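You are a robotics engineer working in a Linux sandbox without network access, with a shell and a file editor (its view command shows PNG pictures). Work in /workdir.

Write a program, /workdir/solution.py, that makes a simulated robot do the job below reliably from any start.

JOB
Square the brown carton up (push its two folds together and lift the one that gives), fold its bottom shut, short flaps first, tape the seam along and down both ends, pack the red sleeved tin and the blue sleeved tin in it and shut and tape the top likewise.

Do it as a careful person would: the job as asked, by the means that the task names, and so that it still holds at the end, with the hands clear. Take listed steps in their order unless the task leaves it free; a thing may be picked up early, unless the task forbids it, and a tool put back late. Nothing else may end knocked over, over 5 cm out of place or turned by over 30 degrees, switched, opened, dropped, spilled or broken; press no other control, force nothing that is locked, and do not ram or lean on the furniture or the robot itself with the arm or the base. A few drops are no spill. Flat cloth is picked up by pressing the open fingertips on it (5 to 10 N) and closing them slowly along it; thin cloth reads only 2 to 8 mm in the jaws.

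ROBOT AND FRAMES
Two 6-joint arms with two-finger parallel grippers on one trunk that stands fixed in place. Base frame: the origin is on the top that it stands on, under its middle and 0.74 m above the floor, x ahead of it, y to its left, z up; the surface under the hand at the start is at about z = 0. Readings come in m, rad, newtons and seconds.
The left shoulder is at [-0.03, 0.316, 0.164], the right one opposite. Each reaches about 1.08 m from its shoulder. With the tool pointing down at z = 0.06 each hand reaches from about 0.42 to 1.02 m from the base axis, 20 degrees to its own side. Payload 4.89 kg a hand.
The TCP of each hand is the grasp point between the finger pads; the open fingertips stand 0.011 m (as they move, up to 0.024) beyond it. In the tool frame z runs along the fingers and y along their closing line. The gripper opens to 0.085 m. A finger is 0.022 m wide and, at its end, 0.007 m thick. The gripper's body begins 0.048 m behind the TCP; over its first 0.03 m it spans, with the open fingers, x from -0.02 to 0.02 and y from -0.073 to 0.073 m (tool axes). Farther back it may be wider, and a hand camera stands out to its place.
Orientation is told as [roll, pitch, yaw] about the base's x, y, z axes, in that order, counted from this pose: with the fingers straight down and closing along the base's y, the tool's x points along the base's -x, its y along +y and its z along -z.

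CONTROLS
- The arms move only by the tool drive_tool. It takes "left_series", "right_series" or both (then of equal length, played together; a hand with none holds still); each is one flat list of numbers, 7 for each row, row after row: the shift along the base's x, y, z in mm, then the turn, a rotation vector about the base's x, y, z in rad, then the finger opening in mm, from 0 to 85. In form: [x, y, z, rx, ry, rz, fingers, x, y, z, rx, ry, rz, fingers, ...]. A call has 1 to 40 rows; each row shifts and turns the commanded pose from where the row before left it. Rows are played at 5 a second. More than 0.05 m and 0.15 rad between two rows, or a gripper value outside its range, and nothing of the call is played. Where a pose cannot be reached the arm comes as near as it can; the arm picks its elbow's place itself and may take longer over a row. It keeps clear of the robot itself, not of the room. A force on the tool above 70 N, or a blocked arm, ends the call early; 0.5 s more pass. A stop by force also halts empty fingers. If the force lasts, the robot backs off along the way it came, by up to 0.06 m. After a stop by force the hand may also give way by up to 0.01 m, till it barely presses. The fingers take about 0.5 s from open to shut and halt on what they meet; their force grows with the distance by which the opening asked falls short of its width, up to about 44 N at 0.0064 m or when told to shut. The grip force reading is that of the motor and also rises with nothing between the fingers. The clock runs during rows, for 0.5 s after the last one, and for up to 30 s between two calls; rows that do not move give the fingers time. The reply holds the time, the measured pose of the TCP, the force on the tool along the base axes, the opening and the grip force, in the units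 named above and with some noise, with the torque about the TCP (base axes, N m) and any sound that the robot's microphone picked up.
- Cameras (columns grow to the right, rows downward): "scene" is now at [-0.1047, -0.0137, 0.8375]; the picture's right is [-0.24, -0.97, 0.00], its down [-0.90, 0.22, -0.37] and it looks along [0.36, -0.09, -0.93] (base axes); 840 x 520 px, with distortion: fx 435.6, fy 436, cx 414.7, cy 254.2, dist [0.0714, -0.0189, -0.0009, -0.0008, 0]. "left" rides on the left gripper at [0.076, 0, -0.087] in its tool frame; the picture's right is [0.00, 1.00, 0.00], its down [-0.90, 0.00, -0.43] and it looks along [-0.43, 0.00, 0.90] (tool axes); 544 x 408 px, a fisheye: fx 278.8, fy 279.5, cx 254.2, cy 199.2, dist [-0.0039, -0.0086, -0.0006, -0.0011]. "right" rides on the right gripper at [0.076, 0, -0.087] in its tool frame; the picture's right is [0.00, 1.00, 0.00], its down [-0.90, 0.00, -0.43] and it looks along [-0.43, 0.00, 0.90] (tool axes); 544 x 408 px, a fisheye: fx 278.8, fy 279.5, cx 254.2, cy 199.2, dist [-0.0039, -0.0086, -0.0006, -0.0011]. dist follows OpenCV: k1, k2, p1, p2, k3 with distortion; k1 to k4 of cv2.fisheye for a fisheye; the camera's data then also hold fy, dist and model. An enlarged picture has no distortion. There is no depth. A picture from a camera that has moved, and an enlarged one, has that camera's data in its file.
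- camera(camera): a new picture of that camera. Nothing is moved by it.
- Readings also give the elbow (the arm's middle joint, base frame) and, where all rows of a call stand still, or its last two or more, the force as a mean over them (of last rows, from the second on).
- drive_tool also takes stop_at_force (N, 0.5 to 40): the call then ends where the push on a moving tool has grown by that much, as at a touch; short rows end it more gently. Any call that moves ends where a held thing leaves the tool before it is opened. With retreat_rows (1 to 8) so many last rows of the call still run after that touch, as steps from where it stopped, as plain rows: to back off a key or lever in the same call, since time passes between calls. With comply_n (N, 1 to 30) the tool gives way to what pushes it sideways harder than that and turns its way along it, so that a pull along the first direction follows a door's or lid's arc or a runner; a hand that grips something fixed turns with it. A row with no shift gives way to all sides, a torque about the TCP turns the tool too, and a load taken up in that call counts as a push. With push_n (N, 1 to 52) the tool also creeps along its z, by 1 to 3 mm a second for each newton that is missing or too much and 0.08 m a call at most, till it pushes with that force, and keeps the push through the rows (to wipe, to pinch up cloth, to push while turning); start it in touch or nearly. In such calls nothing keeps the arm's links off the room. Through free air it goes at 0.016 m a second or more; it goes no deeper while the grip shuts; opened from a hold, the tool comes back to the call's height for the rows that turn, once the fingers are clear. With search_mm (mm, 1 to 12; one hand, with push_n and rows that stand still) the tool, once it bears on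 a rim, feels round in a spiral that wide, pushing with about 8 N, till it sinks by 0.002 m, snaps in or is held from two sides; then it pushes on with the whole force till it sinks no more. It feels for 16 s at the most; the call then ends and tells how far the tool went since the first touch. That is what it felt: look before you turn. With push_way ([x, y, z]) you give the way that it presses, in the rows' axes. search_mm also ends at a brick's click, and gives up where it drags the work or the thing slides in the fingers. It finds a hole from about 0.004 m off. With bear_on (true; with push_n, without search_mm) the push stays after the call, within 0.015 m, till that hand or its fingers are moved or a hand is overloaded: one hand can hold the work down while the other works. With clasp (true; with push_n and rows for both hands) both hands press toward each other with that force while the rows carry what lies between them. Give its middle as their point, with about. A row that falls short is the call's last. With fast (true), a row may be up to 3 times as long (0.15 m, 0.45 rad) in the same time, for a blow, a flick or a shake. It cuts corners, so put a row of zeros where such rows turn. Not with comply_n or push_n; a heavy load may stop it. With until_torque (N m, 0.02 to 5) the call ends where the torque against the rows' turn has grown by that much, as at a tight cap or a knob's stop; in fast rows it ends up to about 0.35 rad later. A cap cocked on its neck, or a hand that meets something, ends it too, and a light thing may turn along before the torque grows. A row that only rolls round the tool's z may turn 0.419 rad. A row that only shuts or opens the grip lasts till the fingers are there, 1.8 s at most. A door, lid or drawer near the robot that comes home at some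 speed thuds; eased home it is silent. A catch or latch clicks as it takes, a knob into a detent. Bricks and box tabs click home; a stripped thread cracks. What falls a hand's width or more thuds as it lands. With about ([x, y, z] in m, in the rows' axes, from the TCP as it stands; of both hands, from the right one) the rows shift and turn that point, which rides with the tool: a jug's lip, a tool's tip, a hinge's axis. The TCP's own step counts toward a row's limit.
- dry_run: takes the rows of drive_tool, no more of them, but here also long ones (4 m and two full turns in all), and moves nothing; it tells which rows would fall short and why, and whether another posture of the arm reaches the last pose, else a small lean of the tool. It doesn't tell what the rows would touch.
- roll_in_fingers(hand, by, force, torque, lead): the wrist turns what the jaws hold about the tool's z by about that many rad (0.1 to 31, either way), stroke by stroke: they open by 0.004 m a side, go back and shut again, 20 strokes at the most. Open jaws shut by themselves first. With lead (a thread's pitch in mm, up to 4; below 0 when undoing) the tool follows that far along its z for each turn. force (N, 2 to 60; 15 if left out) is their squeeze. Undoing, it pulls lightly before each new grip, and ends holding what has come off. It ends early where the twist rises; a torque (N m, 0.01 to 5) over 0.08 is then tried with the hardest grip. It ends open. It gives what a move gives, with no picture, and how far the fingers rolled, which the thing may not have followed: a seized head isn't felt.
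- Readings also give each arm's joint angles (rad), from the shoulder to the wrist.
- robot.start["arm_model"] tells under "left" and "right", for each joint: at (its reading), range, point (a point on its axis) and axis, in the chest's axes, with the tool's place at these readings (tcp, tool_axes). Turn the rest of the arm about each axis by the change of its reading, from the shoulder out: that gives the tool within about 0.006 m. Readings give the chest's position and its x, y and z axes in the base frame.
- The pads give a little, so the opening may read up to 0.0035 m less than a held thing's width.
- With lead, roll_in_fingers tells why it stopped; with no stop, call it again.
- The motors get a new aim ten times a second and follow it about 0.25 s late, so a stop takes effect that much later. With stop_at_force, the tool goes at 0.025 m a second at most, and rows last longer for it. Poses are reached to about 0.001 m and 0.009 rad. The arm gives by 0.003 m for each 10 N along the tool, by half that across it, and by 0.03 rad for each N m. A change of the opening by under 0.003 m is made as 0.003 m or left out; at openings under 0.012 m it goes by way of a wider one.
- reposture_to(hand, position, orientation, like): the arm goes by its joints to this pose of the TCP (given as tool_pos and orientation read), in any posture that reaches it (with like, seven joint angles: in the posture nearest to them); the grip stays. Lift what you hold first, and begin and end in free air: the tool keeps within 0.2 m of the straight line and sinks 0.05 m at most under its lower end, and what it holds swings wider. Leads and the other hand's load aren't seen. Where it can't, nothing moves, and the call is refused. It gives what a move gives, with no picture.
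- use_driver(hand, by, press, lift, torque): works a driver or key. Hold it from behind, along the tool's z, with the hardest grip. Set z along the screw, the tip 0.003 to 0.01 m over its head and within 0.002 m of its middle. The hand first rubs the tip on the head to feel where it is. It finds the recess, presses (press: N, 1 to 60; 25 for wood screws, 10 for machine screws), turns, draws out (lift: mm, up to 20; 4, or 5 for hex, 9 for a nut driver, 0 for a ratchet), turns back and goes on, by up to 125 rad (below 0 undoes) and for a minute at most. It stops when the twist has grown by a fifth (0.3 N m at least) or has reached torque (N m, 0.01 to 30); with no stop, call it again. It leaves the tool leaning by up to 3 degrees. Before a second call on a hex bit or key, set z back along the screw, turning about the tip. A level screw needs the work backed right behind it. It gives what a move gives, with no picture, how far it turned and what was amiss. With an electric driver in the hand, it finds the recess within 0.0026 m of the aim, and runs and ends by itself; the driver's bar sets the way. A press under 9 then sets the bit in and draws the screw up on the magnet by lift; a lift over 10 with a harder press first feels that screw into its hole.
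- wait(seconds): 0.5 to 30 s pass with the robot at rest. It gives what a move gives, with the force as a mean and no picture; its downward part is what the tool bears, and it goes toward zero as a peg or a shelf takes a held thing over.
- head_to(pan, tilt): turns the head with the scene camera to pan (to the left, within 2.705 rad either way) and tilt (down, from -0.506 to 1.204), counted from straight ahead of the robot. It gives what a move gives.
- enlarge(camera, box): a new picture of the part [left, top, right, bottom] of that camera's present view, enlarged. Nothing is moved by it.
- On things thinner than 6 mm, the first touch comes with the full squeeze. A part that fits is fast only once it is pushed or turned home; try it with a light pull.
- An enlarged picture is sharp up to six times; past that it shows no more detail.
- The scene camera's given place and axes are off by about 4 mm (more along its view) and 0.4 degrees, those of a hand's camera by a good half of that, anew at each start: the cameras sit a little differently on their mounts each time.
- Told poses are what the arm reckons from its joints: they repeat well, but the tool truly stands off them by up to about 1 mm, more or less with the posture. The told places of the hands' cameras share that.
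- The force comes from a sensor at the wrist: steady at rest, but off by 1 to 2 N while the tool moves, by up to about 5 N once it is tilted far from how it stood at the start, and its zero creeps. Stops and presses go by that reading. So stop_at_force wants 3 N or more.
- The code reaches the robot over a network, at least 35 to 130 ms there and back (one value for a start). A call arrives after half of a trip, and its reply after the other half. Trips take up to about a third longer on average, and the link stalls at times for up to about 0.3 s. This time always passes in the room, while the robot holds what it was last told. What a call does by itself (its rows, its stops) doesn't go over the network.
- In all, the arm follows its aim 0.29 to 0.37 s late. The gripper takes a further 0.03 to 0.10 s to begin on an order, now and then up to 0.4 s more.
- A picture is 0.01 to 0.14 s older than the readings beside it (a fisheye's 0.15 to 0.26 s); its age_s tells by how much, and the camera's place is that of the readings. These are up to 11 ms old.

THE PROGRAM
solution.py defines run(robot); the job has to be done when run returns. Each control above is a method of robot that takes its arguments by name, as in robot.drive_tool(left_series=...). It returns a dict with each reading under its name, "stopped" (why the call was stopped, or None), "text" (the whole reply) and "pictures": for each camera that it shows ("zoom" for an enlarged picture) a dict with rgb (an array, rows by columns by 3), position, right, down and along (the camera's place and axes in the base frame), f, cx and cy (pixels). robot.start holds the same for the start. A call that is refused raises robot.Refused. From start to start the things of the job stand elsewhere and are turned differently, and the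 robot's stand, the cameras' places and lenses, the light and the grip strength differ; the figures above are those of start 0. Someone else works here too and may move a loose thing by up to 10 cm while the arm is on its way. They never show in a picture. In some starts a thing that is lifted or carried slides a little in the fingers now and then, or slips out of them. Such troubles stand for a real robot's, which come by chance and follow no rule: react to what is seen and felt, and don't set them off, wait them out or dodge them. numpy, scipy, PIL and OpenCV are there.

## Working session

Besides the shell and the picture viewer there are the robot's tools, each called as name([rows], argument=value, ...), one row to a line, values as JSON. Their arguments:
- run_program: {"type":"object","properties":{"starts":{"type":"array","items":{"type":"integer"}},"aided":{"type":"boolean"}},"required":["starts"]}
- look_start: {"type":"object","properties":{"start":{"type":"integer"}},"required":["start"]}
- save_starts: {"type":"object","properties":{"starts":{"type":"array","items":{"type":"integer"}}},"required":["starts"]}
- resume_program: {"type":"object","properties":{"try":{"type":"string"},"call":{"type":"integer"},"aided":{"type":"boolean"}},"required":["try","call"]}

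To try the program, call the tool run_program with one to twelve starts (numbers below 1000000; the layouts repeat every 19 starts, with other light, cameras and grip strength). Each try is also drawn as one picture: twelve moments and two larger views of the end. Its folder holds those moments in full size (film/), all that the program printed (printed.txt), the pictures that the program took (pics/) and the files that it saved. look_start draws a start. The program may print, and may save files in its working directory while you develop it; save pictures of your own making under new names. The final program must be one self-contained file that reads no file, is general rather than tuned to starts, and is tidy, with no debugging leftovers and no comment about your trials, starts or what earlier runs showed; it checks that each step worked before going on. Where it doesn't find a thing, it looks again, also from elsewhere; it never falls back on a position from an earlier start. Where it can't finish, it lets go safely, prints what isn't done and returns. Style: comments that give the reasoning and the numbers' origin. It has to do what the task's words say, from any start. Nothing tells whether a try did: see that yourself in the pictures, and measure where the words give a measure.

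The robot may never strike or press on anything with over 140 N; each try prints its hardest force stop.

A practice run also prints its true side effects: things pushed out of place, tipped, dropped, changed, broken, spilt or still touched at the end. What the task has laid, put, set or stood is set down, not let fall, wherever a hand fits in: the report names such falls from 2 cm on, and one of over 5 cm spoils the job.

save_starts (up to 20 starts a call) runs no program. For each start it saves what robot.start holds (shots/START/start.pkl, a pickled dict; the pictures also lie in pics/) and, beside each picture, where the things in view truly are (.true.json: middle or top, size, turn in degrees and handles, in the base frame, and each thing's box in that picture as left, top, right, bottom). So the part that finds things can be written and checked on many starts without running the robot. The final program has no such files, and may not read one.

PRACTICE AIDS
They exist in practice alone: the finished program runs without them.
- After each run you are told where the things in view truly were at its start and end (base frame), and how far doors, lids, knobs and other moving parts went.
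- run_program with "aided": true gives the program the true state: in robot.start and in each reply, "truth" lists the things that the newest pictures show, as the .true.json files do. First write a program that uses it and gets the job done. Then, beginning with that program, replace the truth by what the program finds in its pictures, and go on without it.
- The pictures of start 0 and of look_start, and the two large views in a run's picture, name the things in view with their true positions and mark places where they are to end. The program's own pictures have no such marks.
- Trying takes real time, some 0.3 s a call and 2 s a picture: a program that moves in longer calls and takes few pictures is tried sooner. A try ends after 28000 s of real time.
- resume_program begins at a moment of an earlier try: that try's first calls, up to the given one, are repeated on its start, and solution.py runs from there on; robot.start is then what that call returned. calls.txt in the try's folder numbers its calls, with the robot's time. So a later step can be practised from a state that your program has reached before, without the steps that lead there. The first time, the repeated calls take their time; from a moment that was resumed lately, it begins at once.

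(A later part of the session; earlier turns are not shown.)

resume_program(try="027_start1", call=131, aided=true)

```text
start 1: the program ran to its end; ended at 504 s after 23 calls; force stops 0; side effects: order carton back bottom is still touched; order carton front bottom is still touched; order tape gun is still touched; picture: runs/033_start1/film.png
truly, at the start (base frame, m): brown carton middle [0.305, 0.1, 0.002], turned -83.0 degrees; red sleeved tin middle [0.218, 0.287, 0.021], turned -137.0 degrees; brown carton inside top [0.261, 0.095, 0.079], turned -83.0 degrees; blue sleeved tin middle [0.439, 0.297, 0.021], turned -126.0 degrees; leaflet middle [0.578, -0.007, 0.133], turned -95.0 degrees; flat strap middle [0.418, 0.75, 0.015], turned -90.0 degrees; flat strap middle [0.466, 0.75, 0.015], turned -90.0 degrees; brown carton left top flap middle [0.386, 0.135, 0.008], turned to 0.0 degrees (shut 90.0, open 0.0); brown carton front top flap middle [0.393, 0.111, 0.002], turned to 0.0 degrees (shut 90.0, open 0.0); brown carton back top flap middle [0.411, -0.038, 0.011], turned to 0.0 degrees (shut 90.0, open 0.0); leaflet middle [0.597, 0.75, 0.133], turned -90.0 degrees; brown carton left wall middle [0.302, 0.125, 0.008], turned to 2.0 degrees (shut 90.0, open 0.0); brown carton back wall middle [0.323, -0.049, 0.011], turned to 178.0 degrees (shut 90.0, open 0.0); tack pin middle [0.324, 0.495, 0.025], turned -90.0 degrees; tack pin middle [0.281, 0.495, 0.025], turned -90.0 degrees; tack pin middle [0.238, 0.495, 0.025], turned -90.0 degrees
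truly, at the end (base frame, m): brown carton middle [0.206, -0.022, 0.126], turned -93.0 degrees; red sleeved tin middle [0.218, 0.287, 0.021], turned -137.0 degrees; brown carton inside top [0.283, -0.027, 0.171], turned -93.0 degrees; blue sleeved tin middle [0.439, 0.297, 0.021], turned -126.0 degrees; brown carton left bottom flap middle [0.286, 0.037, 0.173], turned to 90.0 degrees (shut 90.0, open 0.0); brown carton left wall middle [0.289, 0.075, 0.126], turned to 89.6 degrees (shut 90.0, open 0.0); red tape gun middle [0.273, -0.206, 0.268], turned 86.0 degrees; brown carton front bottom flap middle [0.244, -0.024, 0.177], turned to 90.3 degrees (shut 90.0, open 0.0); brown carton back bottom flap middle [0.321, -0.03, 0.177], turned to 90.3 degrees (shut 90.0, open 0.0); brown carton back wall middle [0.359, -0.032, 0.126], turned to 90.4 degrees (shut 90.0, open 0.0); brown carton right bottom flap middle [0.279, -0.091, 0.173], turned to 90.0 degrees (shut 90.0, open 0.0); brown carton left top flap middle [0.289, 0.075, 0.042], turned to -0.0 degrees (shut 90.0, open 0.0); brown carton front top flap middle [0.206, -0.022, 0.038], turned to 0.1 degrees (shut 90.0, open 0.0); brown carton back top flap middle [0.359, -0.032, 0.038], turned to 1.2 degrees (shut 90.0, open 0.0); brown carton right wall middle [0.277, -0.129, 0.126], turned to 89.6 degrees (shut 90.0, open 0.0); brown carton right top flap middle [0.277, -0.129, 0.042], turned to -0.0 degrees (shut 90.0, open 0.0)
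truly, parts that move: brown carton left top flap turns from 90 (shut) to 0 (open) degrees: 0 at the start, 0 to 0 on the way, -0 at the end; brown carton front top flap turns from 90 (shut) to 0 (open) degrees: 0 at the start, 0 to 0.6 on the way, 0.1 at the end; brown carton back top flap turns from 90 (shut) to 0 (open) degrees: 0 at the start, 0 to 1.2 on the way, 1.2 at the end; brown carton left wall turns from 90 (shut) to 0 (open) degrees: 2 at the start, 2 to 89.7 on the way, 89.6 at the end; brown carton back wall turns from 90 (shut) to 0 (open) degrees: 178 at the start, 90.3 to 178 on the way, 90.4 at the end; brown carton back bottom flap turns from 90 (shut) to 0 (open) degrees: 52.2 at the start, 52.2 to 90.3 on the way, 90.3 at the end; brown carton front bottom flap turns from 90 (shut) to 0 (open) degrees: 51.9 at the start, 51.9 to 90.3 on the way, 90.3 at the end; brown carton left bottom flap turns from 90 (shut) to 0 (open) degrees: 87.3 at the start, 87.3 to 90.1 on the way, 90 at the end
hold t=475 |l p[286,61,200] F[-0.1,1.6,14.9] M[-0.43,0.14,0.02] w50.8
free a=20.3 z=199.9 t=477 |r p[278,-138,383] F[0.9,-0.9,-3.6] M[-0.33,-0.03,-0.05] w22.0
e a=84.7 z=191.3 t=483 |r p[272,-252,341] F[0.9,-0.6,2.3] M[0.64,0.08,0.06] w22.0 {heard: rip,rip,rip}
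0.100 0.186 a=95.7 z=190.9 t=484 |r p[272,-262,341] F[1.8,-0.5,1.5] M[0.49,0.02,0.02] w22.0
0.108 0.186 a=108.0 z=186.7 t=486 |r p[272,-270,340] F[1.4,-1.2,-3.5] M[-0.38,0.01,-0.03] w22.0
0.115 0.181 a=114.4 z=181.6 t=487 |r p[271,-277,335] F[1.5,-0.8,-3.3] M[-0.41,-0.02,0.01] w22.0
0.117 0.172 a=116.3 z=172.5 t=488 |r p[272,-279,326] F[1.3,-2.1,-3.9] M[-0.33,0.03,-0.15] w22.0
0.114 0.166 a=115.5 z=165.4 t=490 |r p[272,-276,320] F[1.5,-4.4,-3.3] M[-0.71,0.09,-0.07] w22.0
0.111 0.162 a=114.4 z=160.2 t=491 |r p[272,-274,316] F[1.0,-5.4,-3.1] M[-0.92,0.04,-0.07] w22.0 {heard: rip}
0.110 0.140 a=114.2 z=138.8 t=493 |r p[272,-274,295] F[1.1,-6.4,-2.8] M[-0.94,0.02,-0.12] w22.0 {heard: rip}
0.110 0.120 a=114.2 z=117.8 t=496 |r p[272,-274,274] F[0.6,-5.7,-3.1] M[-0.94,0.03,-0.12] w22.0
 bb=90 bt=1 bw=90 fb=90 ft=0 lb=90 lt=-0 lw=90 rb=90 rt=-0 rw=90 [[0.205, -0.024, 0.127], -93.0, 90]
ph44 a=113.6 z=118.4 t=497 |r p[273,-257,287] F[1.1,-6.0,-3.8] M[-0.95,-0.01,-0.25] w22.0
ph38 a=116.3 z=119.5 t=498 |r p[274,-240,299] F[1.0,-11.9,-1.0] M[-1.04,0.14,-0.19] w22.0 {heard: snap}
ph32 a=120.5 z=121.3 t=500 |r p[275,-223,311] F[0.2,-17.8,8.0] M[-1.45,0.08,-0.17] w22.4
ph26 a=123.7 z=124.1 t=501 |r p[276,-204,321] F[-1.0,-23.2,18.7] M[-1.65,0.21,-0.09] w22.7
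 bb=90 bt=1 bw=90 fb=90 ft=0 lb=90 lt=-0 lw=90 rb=90 rt=-0 rw=90 [[0.206, -0.022, 0.126], -93.0, 90]
away a=158.8 z=120.8 t=504 |r p[272,-248,315] F[0.7,0.0,-4.2] M[-0.3,0.03,-0.01] w22.0
 bb=90 bt=1 bw=90 fb=90 ft=0 lb=90 lt=-0 lw=90 rb=90 rt=-0 rw=90 [[0.206, -0.022, 0.126], -93.0, 90]
```

```bash
cd /workdir; python3 dev/mont.py 033 3 600 zoom -3:
```

```text
/workdir/runs/033_start1 3
```

View /workdir/v/a.png

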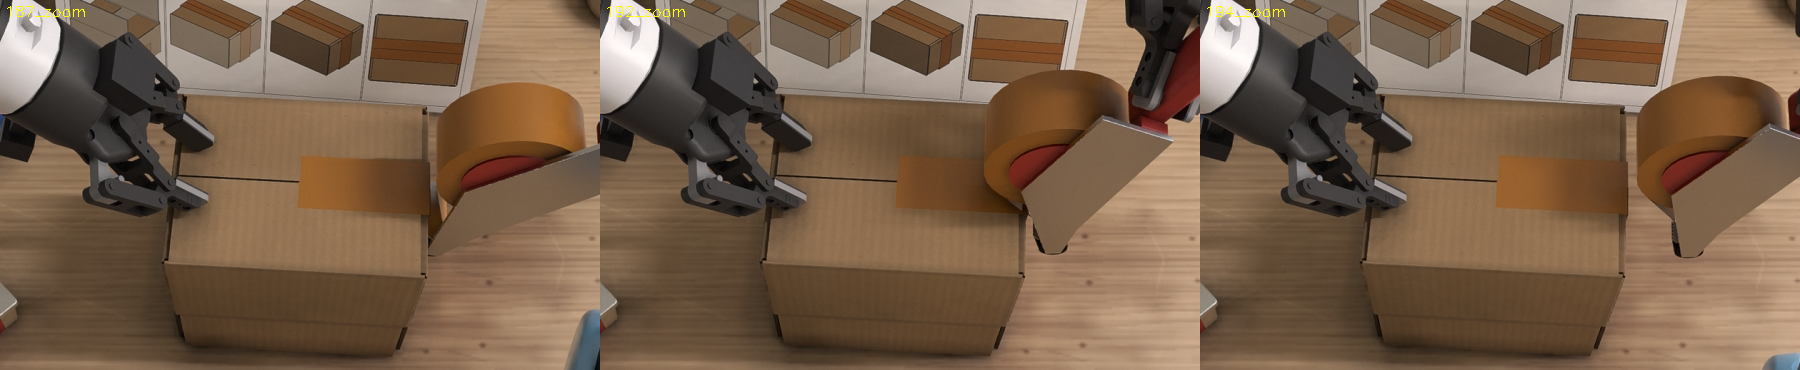

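View /workdir/runs/033_start1/film.png

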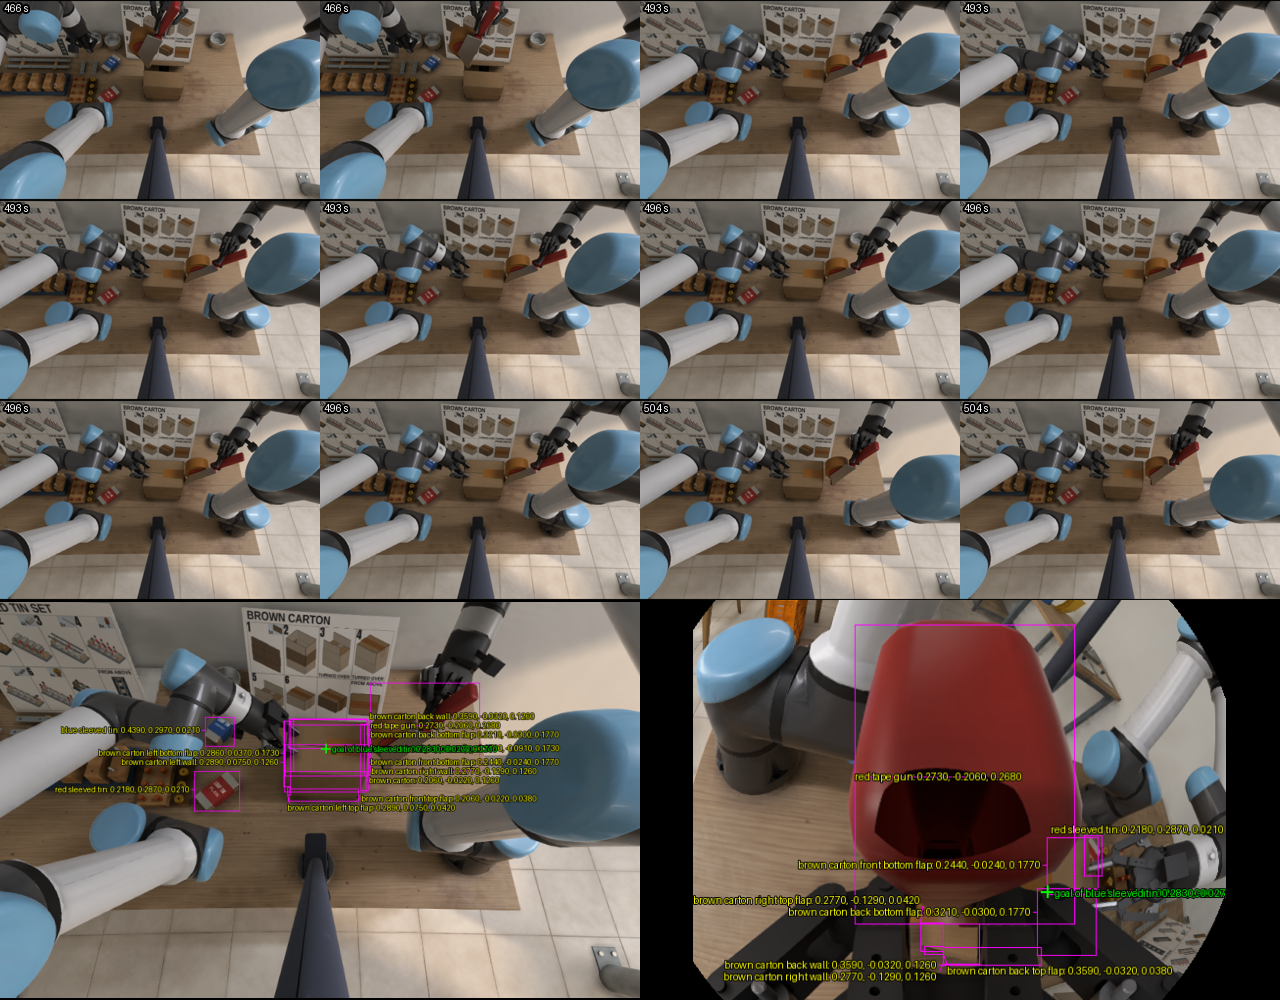

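```bash
cd /workdir; for r in runs/*; do echo "$r $(stat -c %y $r/solution.py | cut -c12-19) $(stat -c %y $r/film.png | cut -c12-19) $(tail -1 $r/calls.txt) pics $(ls $r/pics | grep -c png)"; done; stat -c %y solution.py
```

```text
runs/002_start1 06:19:12 00:00:00 11 6.3 s dry_run pics 10
runs/003_start10 06:21:48 00:00:00 21 24.7 s enlarge pics 8
runs/004_start10 06:23:17 00:00:00 19 25.1 s enlarge pics 8
runs/005_start10 06:25:25 00:00:00 20 25.9 s enlarge pics 4
runs/006_start10 06:27:45 00:00:00 22 32.2 s enlarge pics 3
runs/007_start1 06:29:16 00:00:00 16 24.6 s enlarge pics 5
runs/008_start1 06:31:05 00:00:00 19 27.1 s enlarge pics 3
runs/009_start1 06:32:47 00:00:00 39 58.4 s enlarge pics 9
runs/010_start1 06:35:20 00:00:00 22 27.6 s enlarge pics 15
runs/011_start1 06:38:10 00:00:00 13 20.2 s camera pics 10
runs/012_start1 06:39:48 00:00:00 132 21.7 s dry_run pics 3
runs/013_start1 06:42:14 00:00:00 24 39.5 s enlarge pics 11
runs/014_start1 06:45:00 00:00:00 23 40.5 s enlarge pics 9
runs/015_start1 06:54:58 00:00:00 38 56.0 s enlarge pics 7
runs/016_start1 06:57:56 00:00:00 64 102.4 s enlarge pics 9
runs/017_start1 07:04:45 00:00:00 14 17.4 s camera pics 8
runs/018_start1 07:07:05 00:00:00 26 42.1 s camera pics 15
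runs/019_start1 07:10:06 00:00:00 34 60.8 s camera pics 11
runs/020_start1 07:11:55 00:00:00 30 58.7 s camera pics 9
runs/021_start1 07:13:41 00:00:00 28 57.2 s camera pics 10
runs/022_start1 07:16:41 00:00:00 55 96.5 s enlarge pics 10
runs/023_start1 07:28:13 00:00:00 89 276.7 s drive_tool pics 13
runs/024_start1 07:35:08 00:00:00 78 133.0 s enlarge pics 9
runs/025_start1 07:37:18 00:00:00 110 423.1 s drive_tool pics 19
runs/026_start1 08:06:54 00:00:00 134 472.5 s enlarge pics 5
runs/027_start1 08:15:41 00:00:00 131 466.6 s enlarge pics 5
runs/028_start1 08:17:52 00:00:00 163 497.3 s enlarge pics 16
runs/029_start1 08:21:44 00:00:00 134 473.4 s camera pics 2
runs/030_start1 08:22:52 00:00:00 154 500.8 s enlarge pics 11
runs/031_start1 08:30:50 00:00:00 152 504.3 s enlarge pics 6
runs/032_start1 08:40:02 00:00:00 174 536.1 s enlarge pics 7
runs/033_start1 08:43:52 00:00:00 154 503.6 s enlarge pics 5
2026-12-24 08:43:38.195055666 +0000
```

```bash
cd /workdir; cat dev/maps.py dev/tops.py; cat /tmp/s8.py; python3 - <<'EOF'
import json,glob,pickle
for k in range(19):
    th={}
    for f in glob.glob(f'shots/{k}/pics/*.true.json'):
        for t in json.load(open(f))['things']:
            if 'centre' in t: th.setdefault(t['name'],{})[tuple(t['centre'][:2])]=t.get('yaw')
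    f=lambda n:' '.join('(%.2f,%.2f,%d)'%(*c,y) for c,y in th.get(n,{}).items())
    d=pickle.load(open(f'shots/{k}/start.pkl','rb'))
    print(k,'C',f('brown carton'),'R',f('red sleeved tin'),'B',f('blue sleeved tin'),'G',f('red tape gun'),'L',f('leaflet'),'P',f('round pie tin'), 'hands',[round(x,2) for x in d['left_tool_pos']+d['right_tool_pos']])
EOF
```

```text
import sys,json,cv2,numpy as np
ims=[]; S=330
for k in map(int,sys.argv[1:]):
    im=np.full((int(0.95*S),int(1.6*S),3),255,np.uint8)
    px=lambda p:(int((0.55-p[1])*S),int((0.75-p[0])*S))
    def rect(c,sx,sy,yaw,col,th=-1):
        a=np.radians(yaw);u=np.array([np.cos(a),np.sin(a)]);v=np.array([-u[1],u[0]])
        P=np.array([px(np.array(c[:2])+i*u*sx/2+j*v*sy/2) for i,j in((1,1),(1,-1),(-1,-1),(-1,1))])
        cv2.fillPoly(im,[P],col) if th<0 else cv2.polylines(im,[P],True,col,th)
    for y in np.arange(-1,0.6,0.1): cv2.line(im,px((0.75,y)),px((-0.2,y)),(230,230,230) if abs(y)>0.01 else (150,150,150))
    for x in np.arange(-0.2,0.8,0.1): cv2.line(im,px((x,0.6)),px((x,-1.1)),(230,230,230) if abs(x)>0.01 else (150,150,150))
    for c in('scene','left','right'):
        for t in json.load(open(f'/workdir/shots/{k}/pics/000_{c}.true.json'))['things']:
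            n=t['name']
            if n=='brown carton':
                a=np.radians(t['yaw']); rect(np.array(t['centre'][:2])+0.075*np.array([np.cos(a),np.sin(a)]),0.35,0.25,t['yaw'],(90,140,190))
            elif 'carton' not in n and 'size' in t and 'centre' in t:
                col={'red sleeved tin':(0,0,255),'blue sleeved tin':(255,0,0),'red tape gun':(0,140,255),'leaflet':(0,160,0)}.get(n,(120,120,120)); rect(t['centre'],*t['size'][:2],t['yaw'],col,1 if n=='leaflet' else -1)
    for p,r in(((0.06,0.42),0.075),((0.06,-0.42),0.075),((0,0),0.06)): cv2.circle(im,px(p),int(r*S),(0,0,0),2)
    cv2.putText(im,str(k),(5,im.shape[0]-8),0,0.8,(0,0,0),2); ims.append(cv2.copyMakeBorder(im,1,1,1,1,0))
while len(ims)%3: ims.append(ims[0]*0)
cv2.imwrite('/workdir/v/a.png',np.vstack([np.hstack(ims[i:i+3]) for i in range(0,len(ims),3)]))
import sys; sys.path.insert(0,'/workdir/dev'); from xlib import *
ims=[]
for k in sys.argv[1:]:
    P=loadpic(f'/workdir/shots/{k}/pics/000_scene.png')
    G=T([0,0,0.0],np.array([[0,1,0],[-1,0,0],[0,0,1.]]))
    im=rect(P,G,-0.55,0.85,-0.1,0.7,0.0021,0.1); cv2.putText(im,k,(30,40),0,1,(0,255,0),2); ims.append(im)
while len(ims)%3: ims.append(ims[0]*0)
cv2.imwrite('/workdir/v/a.png',np.vstack([np.hstack(ims[i:i+3]) for i in range(0,len(ims),3)]))
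import sys; sys.path.insert(0,'dev'); from kin import *
import itertools
exec(open('/tmp/s6.py').read().split('def best')[0])
def room_(dy): return [leafbox(0.44,dy-0.33,0.25),(T([0.82,0,0.5]),np.array([0.1,2,1])),(T([0.35,dy+0.57,0]),np.array([0.22,0.5,0.052])),leafbox(0.48,dy+0.45,0.23)]
def best(h,c,g,beta,cam,top,dy):
    ROOM=room_(dy); o='left' if h=='right' else 'right'
    s=np.array([np.cos(rad(g)),np.sin(rad(g)),0]); n=np.cross(Z,s); box=(T(c,np.column_stack([s,n,Z])),np.array([0.104,0.079,top]))
    G=path(c,s,top); q,k,P,R=ARM(h,G@grasp(beta,cam,-0.06),0.025,1,ROOM)
    gp=(G[:,None,:3,:3]@GUNB[:,:3,None])[...,0]+G[:,None,:3,3]
    kg=min([(sdf(gp,*b)-GUNB[:,3]).min() for b in ROOM[:2]+ROOM[3:]]+[(SEG(gp[:,:,None],gp[:,:,None],POST[0],POST[1])-POST[2]-GUNB[:,3,None]).min()])
    k0=round(float(min(k.min(),kg)),3)
    if k0<0: return k0,(-1,),(-1,)
    P=np.concatenate([P,gp],1); R=np.concatenate([R,GUNB[:,3]]); out=[k0]
    for As,idx in(((0.03,0.07),[0,1,2,3,4]),((-0.08,),[6,7,8,9,10,11,12])):
        C=[(a,d,ln,cm) for a in As for d in(-50,-35,-15,0,15,35,50,130,145,165,180,195,215,230) for ln in(10,25,40,55) for cm in(1,-1)]
        M=np.array([hold(c+s*a+Z*top,g+d,ln,cm,65) for a,d,ln,cm in C]); kk=9
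        for dz in(0,0.055):
            q,k,Q,S=ARM(o,T(Z*dz)@M,0.065,1,ROOM); kk=np.minimum(kk,np.minimum(k+0.015,(sdf(Q,*box)-S)[:,KI!=9].min(1)+0.03))
            kk=np.minimum(kk,BETWEEN(Q,S,P[idx].reshape(-1,3),np.tile(R,len(idx)))-0.005)
        out.append((round(float(kk.max()),3),C[kk.argmax()]))
    return out
if __name__=='__main__':
  for h,gs in(('left',(30,45,60,70,80)),('right',(180,190))):
   for g in gs:
    for dy,cy in((-0.05,-0.125),(0,-0.075),(0.1,0.0),(0.3,0.03)):
      res=[]
      for beta,cx in itertools.product((25,45),(0.23,0.27,0.31)):
        a=[best(h,np.array([cx,cy,0]),g,beta,1 if h=='left' else -1,top,dy) for top in(0.179,0.114)]
        res.append((min(min(x[0]+0.01,x[1][0],x[2][0]) for x in a),beta,cx,a))
      r=max(res,key=lambda r:r[0])
      if r[0]>0: print(h,g,dy,round(r[0],3),r[1],r[2],str(r[3]).replace(', ',','),flush=True)
0 C (0.19,-0.23,-116) R (0.14,0.02,-73) B (0.33,0.03,-56) G (0.21,-0.60,-13) L (0.55,-0.33,-90) P (0.57,-0.65,-90) (0.56,0.06,-90) hands [0.39, -0.04, 0.32, 0.4, -0.47, 0.27]
1 C (0.30,0.10,-83) R (0.22,0.29,-137) B (0.44,0.30,-126) G  L (0.58,-0.01,-95) (0.60,0.75,-90) P  hands [0.31, 0.78, 0.26, 0.47, 0.08, 0.29]
2 C  R (0.21,-0.41,-15) B (0.48,-0.46,-83) G (0.27,-0.96,17) L (0.60,0.05,-90) P (0.62,-0.27,-90) hands [0.56, -0.03, 0.33, 0.21, -0.92, 0.29]
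3 C (0.20,-0.07,-111) R (0.17,0.12,73) B (0.39,0.06,-152) G (0.30,-0.51,-11) L (0.60,-0.19,-88) P (0.62,0.28,-90) (0.61,0.15,-90) hands [0.59, 0.23, 0.34, 0.5, -0.25, 0.33]
4 C (0.21,-0.23,-58) R (0.15,-0.04,139) B (0.41,-0.00,-76) G (0.26,-0.60,30) L (0.57,-0.31,-89) P (0.62,-0.70,-90) (0.61,0.01,-90) (0.62,0.13,-90) hands [0.47, -0.02, 0.29, 0.5, -0.59, 0.24]
5 C (0.31,-0.27,-92) R (0.30,-0.05,4) B (0.43,0.00,-70) G (0.23,-0.58,-5) L (0.53,-0.36,-91) P (0.61,0.01,-90) (0.62,0.13,-90) (0.62,-0.70,-90) hands [0.55, -0.09, 0.25, 0.47, -0.53, 0.31]
6 C  R (0.20,-0.07,18) B (0.43,-0.04,35) G (0.19,-0.61,26) L (0.54,-0.41,-88) P (0.56,-0.04,-90) (0.57,-0.75,-90) hands [0.38, -0.07, 0.3, 0.44, -0.52, 0.27]
7 C (0.33,-0.22,-128) R (0.11,-0.09,-79) B (0.42,-0.02,-165) G (0.24,-0.63,24) L (0.59,-0.37,-91) P (0.61,0.01,-90) (0.62,0.13,-90) hands [0.47, 0.0, 0.27, 0.4, -0.48, 0.31]
8 C (0.23,-0.27,-87) R (0.12,-0.04,-175) B (0.31,-0.03,39) G  L (0.58,-0.37,-88) P (0.62,-0.70,-90) (0.61,0.01,-90) (0.62,0.13,-90) hands [0.47, -0.02, 0.29, 0.56, -0.58, 0.26]
9 C (0.32,-0.07,-99) R (0.17,0.15,-48) B (0.37,0.12,-124) G  L (0.59,-0.08,-91) P (0.61,0.20,-90) (0.62,0.33,-90) hands [0.55, 0.26, 0.25, 0.53, -0.19, 0.25]
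10 C (0.33,0.02,-94) R (0.18,0.25,105) B (0.40,0.30,-60) G  L (0.58,-0.05,-88) P  hands [0.44, 0.5, 0.32, 0.47, -0.0, 0.28]
11 C (0.25,-0.29,-74) R (0.23,-0.09,29) B (0.40,-0.09,72) G (0.21,-0.61,-4) L (0.59,-0.36,-90) P (0.61,0.01,-90) (0.62,0.13,-90) hands [0.47, -0.07, 0.24, 0.4, -0.47, 0.29]
12 C (0.24,-0.10,-81) R (0.20,0.09,-26) B (0.45,0.07,61) G  L (0.58,-0.24,-88) P (0.61,0.10,-90) (0.62,0.23,-90) (0.62,-0.60,-90) hands [0.54, 0.17, 0.28, 0.58, -0.39, 0.34]
13 C (0.28,-0.22,-113) R (0.18,0.02,-172) B (0.43,0.07,66) G (0.19,-0.59,-9) L (0.52,-0.26,-98) P (0.56,0.06,-90) (0.57,0.18,-90) (0.57,-0.65,-90) hands [0.56, -0.0, 0.31, 0.48, -0.45, 0.28]
14 C (0.17,-0.21,-86) R (0.15,0.01,-118) B (0.43,0.02,115) G (0.22,-0.57,-10) L (0.52,-0.27,-87) P (0.57,-0.65,-90) (0.56,0.06,-90) (0.57,0.18,-90) hands [0.47, -0.05, 0.28, 0.41, -0.61, 0.24]
15 C (0.21,-0.14,-101) R (0.30,0.08,13) B (0.45,0.09,-72) G  L (0.58,-0.18,-91) (0.60,0.55,-90) P (0.62,0.23,-90) (0.61,0.10,-90) (0.62,-0.60,-90) hands [0.62, 0.21, 0.3, 0.56, -0.3, 0.3]
16 C (0.25,-0.11,-103) R (0.16,0.12,-26) B (0.39,0.12,171) G  L (0.59,-0.15,-92) P (0.62,0.28,-90) (0.61,0.15,-90) hands [0.56, 0.24, 0.24, 0.61, -0.29, 0.3]
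17 C (0.16,-0.09,-81) R (0.18,0.09,108) B (0.42,0.07,-179) G (0.28,-0.56,15) L (0.57,-0.27,-86) P (0.61,0.10,-90) (0.62,0.23,-90) (0.62,-0.60,-90) hands [0.55, 0.13, 0.32, 0.46, -0.32, 0.24]
18 C (0.20,-0.16,-62) R (0.14,0.05,-167) B (0.45,-0.03,-129) G (0.25,-0.55,2) L (0.53,-0.32,-92) P (0.61,0.10,-90) (0.62,-0.60,-90) (0.62,0.23,-90) hands [0.56, 0.03, 0.3, 0.56, -0.54, 0.32]
```

```bash
cd /workdir; python3 dev/tops.py 5 6 11 2 14 7 0 9 17
```

```text
(no output)
```

View /workdir/v/a.png

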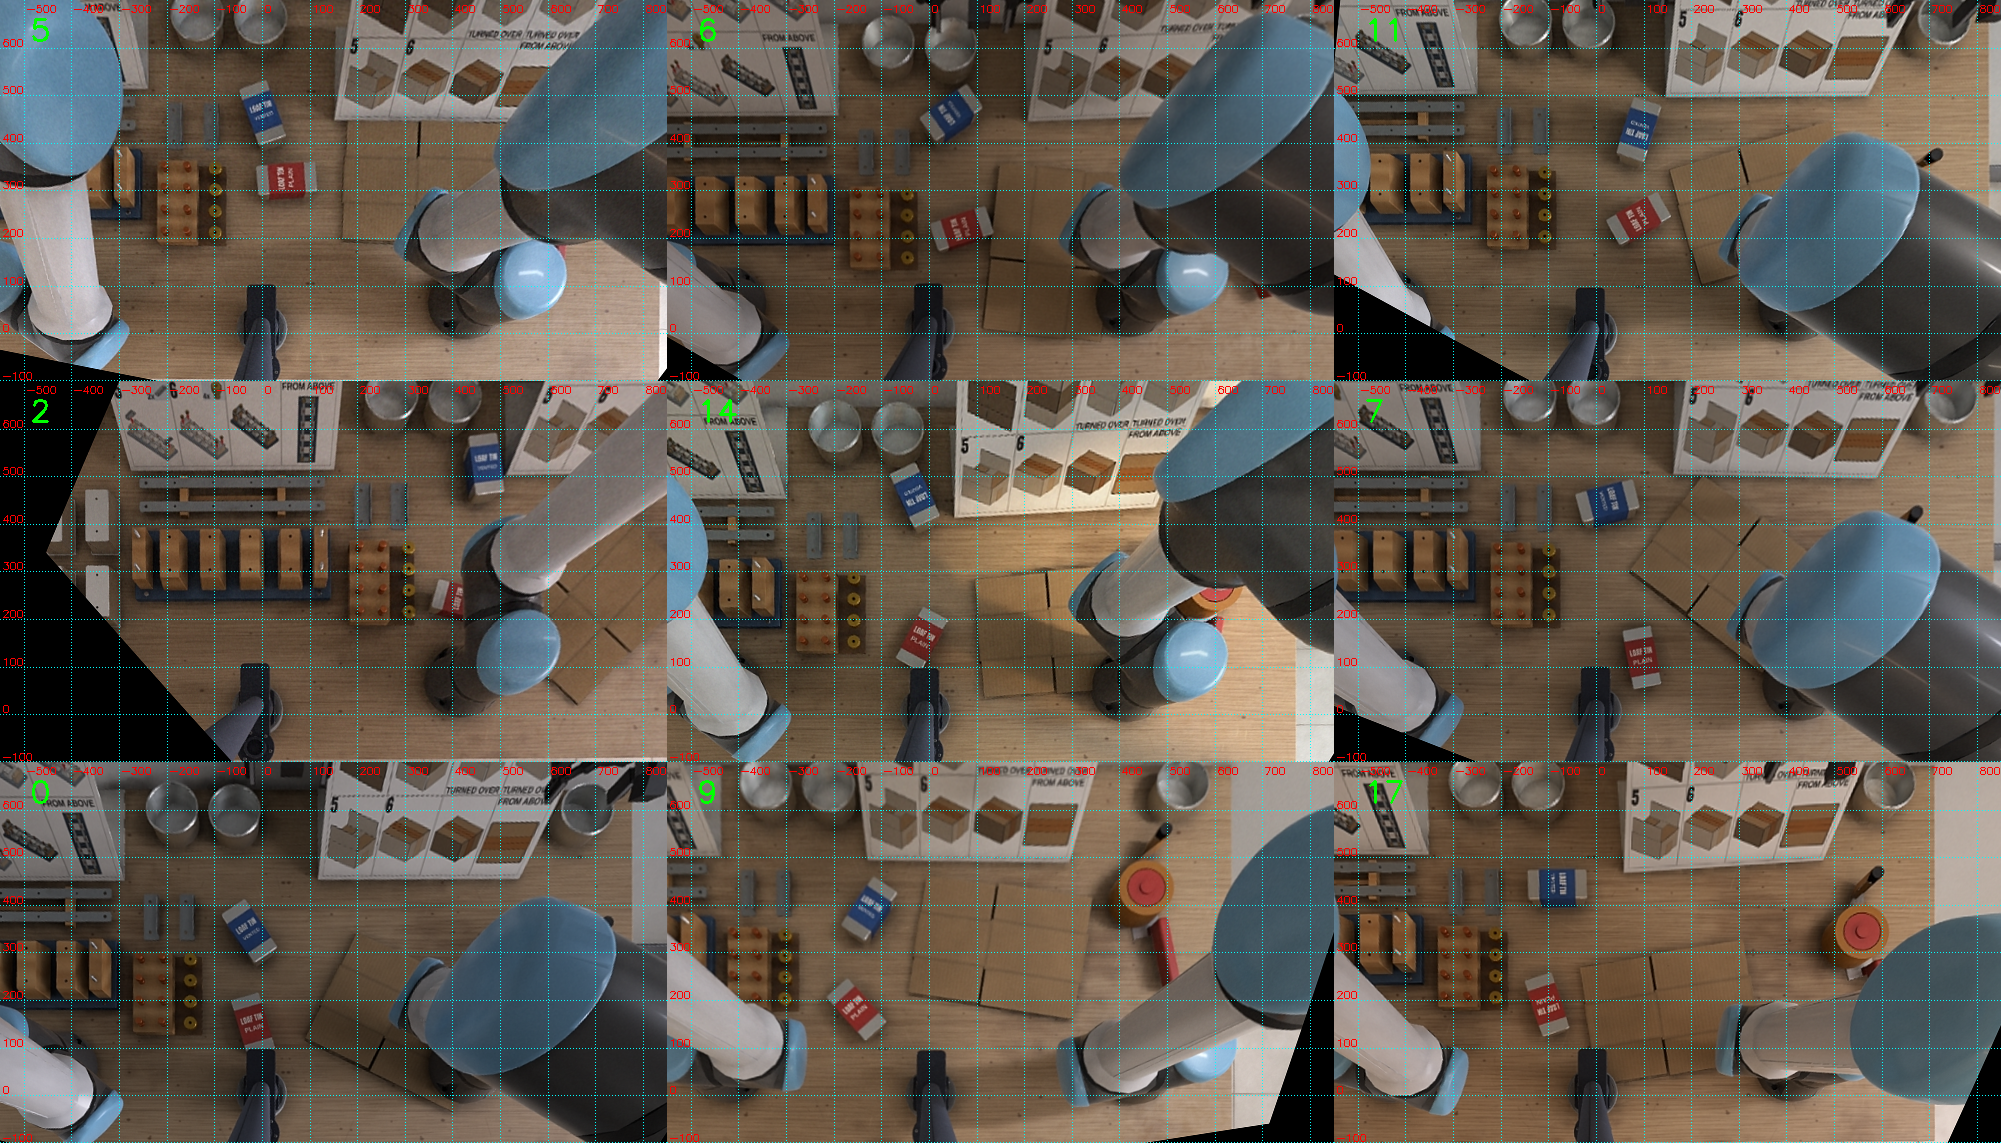

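```bash
cd /workdir
python3 - <<'EOF'
import json,glob,pickle,collections
DY={0:.05,1:.3,2:-.4,3:.15,4:0,5:0,6:-.05,7:0,8:0,9:.2,10:.3,11:0,12:.1,13:.05,14:.05,15:.1,16:.15,17:.1,18:.1}
S=collections.defaultdict(set)
for k in range(19):
    dx=-0.05 if k in(0,6,13,14) else 0
    for f in glob.glob(f'shots/{k}/pics/*.true.json'):
        for t in json.load(open(f))['things']:
            if 'size' in t and 'centre' in t and not any(w in t['name'] for w in('carton','sleeved','gun')):
                if t['name']=='leaflet' and t['centre'][1]<DY[k]: continue
                S[t['name'],tuple(t['size']),t['yaw'],t['foot_top_z'][1]].add((round(t['centre'][0]-dx,2),round(t['centre'][1]-DY[k],2)))
for k,v in S.items(): print(k,sorted(v))
EOF
grep -h "truly, at the start" -r runs 2>/dev/null | head -1; ls runs | head -3; cat runs/027_start1/printed.txt | tail -12
```

```text
('round pie tin', (0.1, 0.1, 0.045), -90.0, 0.045) [(0.61, 0.0), (0.61, 0.01), (0.62, -0.7), (0.62, 0.13)]
('thumb nut', (0.025, 0.024, 0.027), -90.0, 0.031) [(0.24, 0.1), (0.28, 0.09), (0.28, 0.1), (0.32, 0.09), (0.32, 0.1)]
('end handle', (0.032, 0.096, 0.017), -90.0, 0.017) [(0.42, 0.11), (0.42, 0.18)]
('tack pin', (0.014, 0.014, 0.04), -90.0, 0.045) [(0.24, 0.15), (0.24, 0.2), (0.28, 0.15), (0.28, 0.19), (0.28, 0.2), (0.32, 0.15), (0.32, 0.19), (0.32, 0.2)]
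('flat strap', (0.378, 0.02, 0.002), -90.0, 0.017) [(0.42, 0.45), (0.47, 0.45)]
('leaflet', (0.42, 0.193, 0.265), -90.0, 0.265) [(0.6, 0.45)]
002_start1
003_start10
004_start10
REACH roached as far as the arm can: row 5 (row 5: the arm would meet the robot's body; short by 0.01 m and 0.0 rad)
g t=438 |r p[173,-250,42] F[0.7,-0.2,0.3] M[0.05,0.16,-0.04] w22.0
moved t=444 |r p[366,-408,73] F[0.0,0.0,-4.6] M[-0.27,-0.2,0.0] w22.0
{'name': 'red tape gun', 'centre': [0.333, -0.366, 0.029], 'size': [0.307, 0.125, 0.058], 'yaw': 110.0, 'tilt': 0, 'foot_top_z': [0.0, 0.058], 'handles': [[0.382, -0.447, 0.029]]}
g t=457 |r p[370,-416,32] F[0.9,-0.2,-0.6] M[0.04,0.15,0.09] w22.0
lift t=461 |r p[370,-416,332] F[1.3,-0.2,-5.0] M[-0.2,-0.03,0.1] w22.0
{'name': 'red tape gun', 'centre': [0.333, -0.365, 0.329], 'size': [0.307, 0.125, 0.058], 'yaw': 110.0, 'tilt': 0, 'foot_top_z': [0.299, 0.358], 'handles': [[0.382, -0.447, 0.329]]}
over t=466 |r p[284,-15,466] F[1.6,-1.6,-4.2] M[-0.23,0.05,-0.13] w22.0
{'name': 'red tape gun', 'centre': [0.283, 0.027, 0.419], 'size': [0.307, 0.125, 0.058], 'yaw': 86.0, 'tilt': 90, 'foot_top_z': [0.253, 0.584], 'handles': [[0.28, -0.028, 0.496]]}
```

```bash
cd /workdir; cat > dev/lay.py <<'EOF'
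# true layouts for offline checks
import json,glob,sys
sys.path.insert(0,'/workdir/dev'); from xlib import *
DY={0:.05,1:.3,2:-.4,3:.15,4:0,5:0,6:-.05,7:0,8:0,9:.2,10:.3,11:0,12:.1,13:.05,14:.05,15:.1,16:.15,17:.1,18:.1}
def box(x0,x1,y0,y1,h): return T([(x0+x1)/2,(y0+y1)/2,0]),np.array([(x1-x0)/2,(y1-y0)/2,h])
def leaf(x,y,yaw):
    R=rot(Z,rad(yaw+90)); f=np.array([x,y,0])-R@[0.0965,0,0]; R2=R@rot(Y,rad(27))
    return T(f+R2@[0.02,0,0.1485],R2),np.array([0.02,0.21,0.1485])
def layout(k):
    dy=DY[k]; dx=-0.05 if k in(0,6,13,14) else 0; th={}
    for f in glob.glob(f'/workdir/shots/{k}/pics/*.true.json'):
        for t in json.load(open(f))['things']:
            if 'centre' in t and 'yaw' in t and not(t['name']=='leaflet' and t['centre'][1]>dy): th[t['name']]=(*t['centre'][:2],t['yaw'])
    extra={1:{'red tape gun':(0.229,-0.25,-18)},2:{'brown carton':(0.16,-0.64,-44),'leaflet':(0.59,-0.70,-90)},6:{'brown carton':(0.1,-0.24,-7)},
      8:{'red tape gun':(0.25,-0.62,10)},9:{'red tape gun':(0.33,-0.43,15)},10:{'red tape gun':(0.27,-0.33,0)},12:{'red tape gun':(0.25,-0.5,0)},15:{'red tape gun':(0.25,-0.52,0)},16:{'red tape gun':(0.25,-0.47,0)}}
    for n,v in extra.get(k,{}).items(): th.setdefault(n,v)
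    B={'leaf':leaf(*th['leaflet']),'leaf2':leaf(0.6+dx,dy+0.45,-90),'wall':(T([0.82+dx,0,0.5]),np.array([0.1,2,1])),'nuts':box(0.17+dx,0.35+dx,dy+0.075,dy+0.23,0.047),
       'handles':box(0.37+dx,0.475+dx,dy+0.092,dy+0.2,0.02),'blocks':box(0.22+dx,0.49+dx,dy+0.25,dy+0.9,0.06),'pies':box(0.565+dx,0.67+dx,dy-0.045,dy+0.18,0.045),'pie':box(0.57+dx,0.67+dx,dy-0.75,dy-0.65,0.045)}
    return dy,dx,th,B
EOF
cat > /tmp/q1.py <<'EOF'
from lay import *
import itertools
q=np.array([-0.011,0,0.0212])
def hd(a): return np.array([np.cos(rad(a)),np.sin(rad(a)),0])
def Lp(o,u,LL=10): return at(o-u*0.112+Z*0.004,frame(lean(u,rad(LL)),-u),q)
def Rp(o,u,th,LR,d=0): return at(o+u*(0.1+d+0.15*np.cos(rad(th)))+Z*(0.004+0.15*np.sin(rad(th))),frame(lean(-u,rad(LR)),u),q)
g=np.array([(a,b,0) for a in np.linspace(-0.1,0.25,15) for b in(-0.126,0.126)]+[(a,b,0) for a in(-0.1,0.25) for b in np.linspace(-.126,.126,11)])
for k in range(19):
    if k==2: continue
    dy,dx,th,B=layout(k); bs=list(B.values())
    C=[(x,y,a) for x in np.arange(0.2,0.39,0.01) for y in np.arange(dy-0.3,dy,0.01) for a in range(-110,-49,5)]
    F=np.array([T([x,y,0],rot(Z,rad(a))) for x,y,a in C]); P=(F[:,None,:3,:3]@g[...,None])[...,0]+F[:,None,:3,3]+Z*0.005
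    m=np.min([sdf(P,*b).min(1) for b in bs],0); i=np.nonzero(m>0.015)[0]; out=[]
    for LR in(15,25):
        M=np.array([[Lp(F[j,:3,3],F[j,:3,0])]+[Rp(F[j,:3,3],F[j,:3,0],t,LR,d) for t,d in((2,0.012),(60,0))] for j in i])
        c=np.minimum(ARM('left',M[:,0],0.05,1,bs)[1],ARM('right',M[:,1:],0.05,1,bs)[1].min(1))
        sc=np.minimum(c,m[i]); j=sc.argmax(); ok=c>0.005
        out.append('LR%d n=%d best %.3f %s minx %s'%(LR,ok.sum(),sc[j],np.round(C[i[j]],2),np.round(min([C[n] for n in i[ok]],default=0),2)))
    print(k,dy,*out,flush=True)
EOF
PYTHONPATH=dev python3 /tmp/q1.py
```

```text
Traceback (most recent call last):
  File "/tmp/q1.py", line 1, in <module>
    from lay import *
  File "/workdir/dev/lay.py", line 3, in <module>
    sys.path.insert(0,'/workdir/dev'); from xlib import *
                                       ^^^^^^^^^^^^^^^^^^
  File "/workdir/dev/xlib.py", line 1, in <module>
    import numpy as np, cv2, time
ModuleNotFoundError: No module named 'cv2'
```

```bash
cd /workdir; echo $PYTHONPATH; sed -i '1i import sys; sys.path.insert(0,"/workdir/dev")' /tmp/q1.py; time python3 /tmp/q1.py
```

```text
0 0.05 LR15 n=420 best 0.031 [  0.21  -0.25 -70.  ] minx [  0.2   -0.25 -70.  ] LR25 n=359 best 0.033 [  0.21  -0.25 -70.  ] minx [  0.2   -0.25 -70.  ]
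1 0.3 LR15 n=616 best 0.044 [  0.32   0.12 -95.  ] minx [  0.2   0.  -70. ] LR25 n=378 best 0.040 [  0.33   0.17 -95.  ] minx [  0.2   0.  -70. ]
3 0.15 LR15 n=1156 best 0.048 [  0.23  -0.03 -65.  ] minx [  0.2   -0.15 -65.  ] LR25 n=1070 best 0.045 [  0.22  -0.04 -70.  ] minx [  0.2   -0.15 -65.  ]
4 0 LR15 n=883 best 0.048 [  0.2  -0.3 -65. ] minx [  0.2  -0.3 -80. ] LR25 n=804 best 0.045 [  0.2  -0.3 -70. ] minx [  0.2  -0.3 -75. ]
5 0 LR15 n=229 best 0.037 [  0.21  -0.3  -75.  ] minx [  0.2  -0.3 -80. ] LR25 n=174 best 0.037 [  0.2  -0.3 -75. ] minx [  0.2  -0.3 -75. ]
6 -0.05 LR15 n=466 best 0.048 [  0.21  -0.35 -75.  ] minx [  0.2   -0.33 -70.  ] LR25 n=405 best 0.045 [  0.21  -0.33 -75.  ] minx [  0.2   -0.32 -65.  ]
7 0 LR15 n=1183 best 0.048 [  0.2  -0.3 -65. ] minx [  0.2  -0.3 -80. ] LR25 n=1091 best 0.045 [  0.2  -0.3 -70. ] minx [  0.2  -0.3 -75. ]
8 0 LR15 n=1022 best 0.048 [  0.2  -0.3 -65. ] minx [  0.2  -0.3 -80. ] LR25 n=941 best 0.045 [  0.2  -0.3 -70. ] minx [  0.2  -0.3 -75. ]
9 0.2 LR15 n=817 best 0.047 [  0.23  -0.03 -70.  ] minx [  0.2  -0.1 -70. ] LR25 n=712 best 0.045 [  0.22  -0.04 -70.  ] minx [  0.2   -0.08 -70.  ]
10 0.3 LR15 n=721 best 0.043 [  0.3    0.05 -85.  ] minx [  0.2   0.  -70. ] LR25 n=501 best 0.040 [  0.28   0.02 -80.  ] minx [  0.2   0.  -70. ]
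11 0 LR15 n=1298 best 0.048 [  0.2  -0.3 -65. ] minx [  0.2  -0.3 -80. ] LR25 n=1206 best 0.045 [  0.2  -0.3 -70. ] minx [  0.2  -0.3 -75. ]
12 0.1 LR15 n=831 best 0.044 [  0.23  -0.05 -70.  ] minx [  0.2  -0.2 -70. ] LR25 n=763 best 0.045 [  0.22  -0.04 -70.  ] minx [  0.2  -0.2 -65. ]
13 0.05 LR15 n=14 best 0.020 [  0.2   -0.06 -70.  ] minx [  0.2   -0.11 -70.  ] LR25 n=14 best 0.019 [  0.2   -0.06 -70.  ] minx [  0.2   -0.08 -70.  ]
14 0.05 LR15 n=64 best 0.021 [  0.2   -0.25 -70.  ] minx [  0.2   -0.25 -70.  ] LR25 n=50 best 0.024 [  0.2   -0.25 -70.  ] minx [  0.2   -0.25 -70.  ]
15 0.1 LR15 n=948 best 0.044 [  0.23  -0.05 -70.  ] minx [  0.2  -0.2 -70. ] LR25 n=874 best 0.045 [  0.22  -0.04 -70.  ] minx [  0.2  -0.2 -65. ]
16 0.15 LR15 n=1053 best 0.048 [  0.24  -0.08 -70.  ] minx [  0.2   -0.15 -65.  ] LR25 n=965 best 0.045 [  0.22  -0.04 -70.  ] minx [  0.2   -0.15 -65.  ]
17 0.1 LR15 n=741 best 0.043 [  0.23  -0.07 -70.  ] minx [  0.2  -0.2 -70. ] LR25 n=678 best 0.045 [  0.22  -0.04 -70.  ] minx [  0.2  -0.2 -65. ]
18 0.1 LR15 n=68 best 0.025 [  0.2   -0.02 -70.  ] minx [  0.2  -0.2 -70. ] LR25 n=59 best 0.029 [  0.2   -0.02 -70.  ] minx [  0.2   -0.08 -70.  ]
real	0m31.993s
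user	0m30.299s
sys	0m1.737s
```

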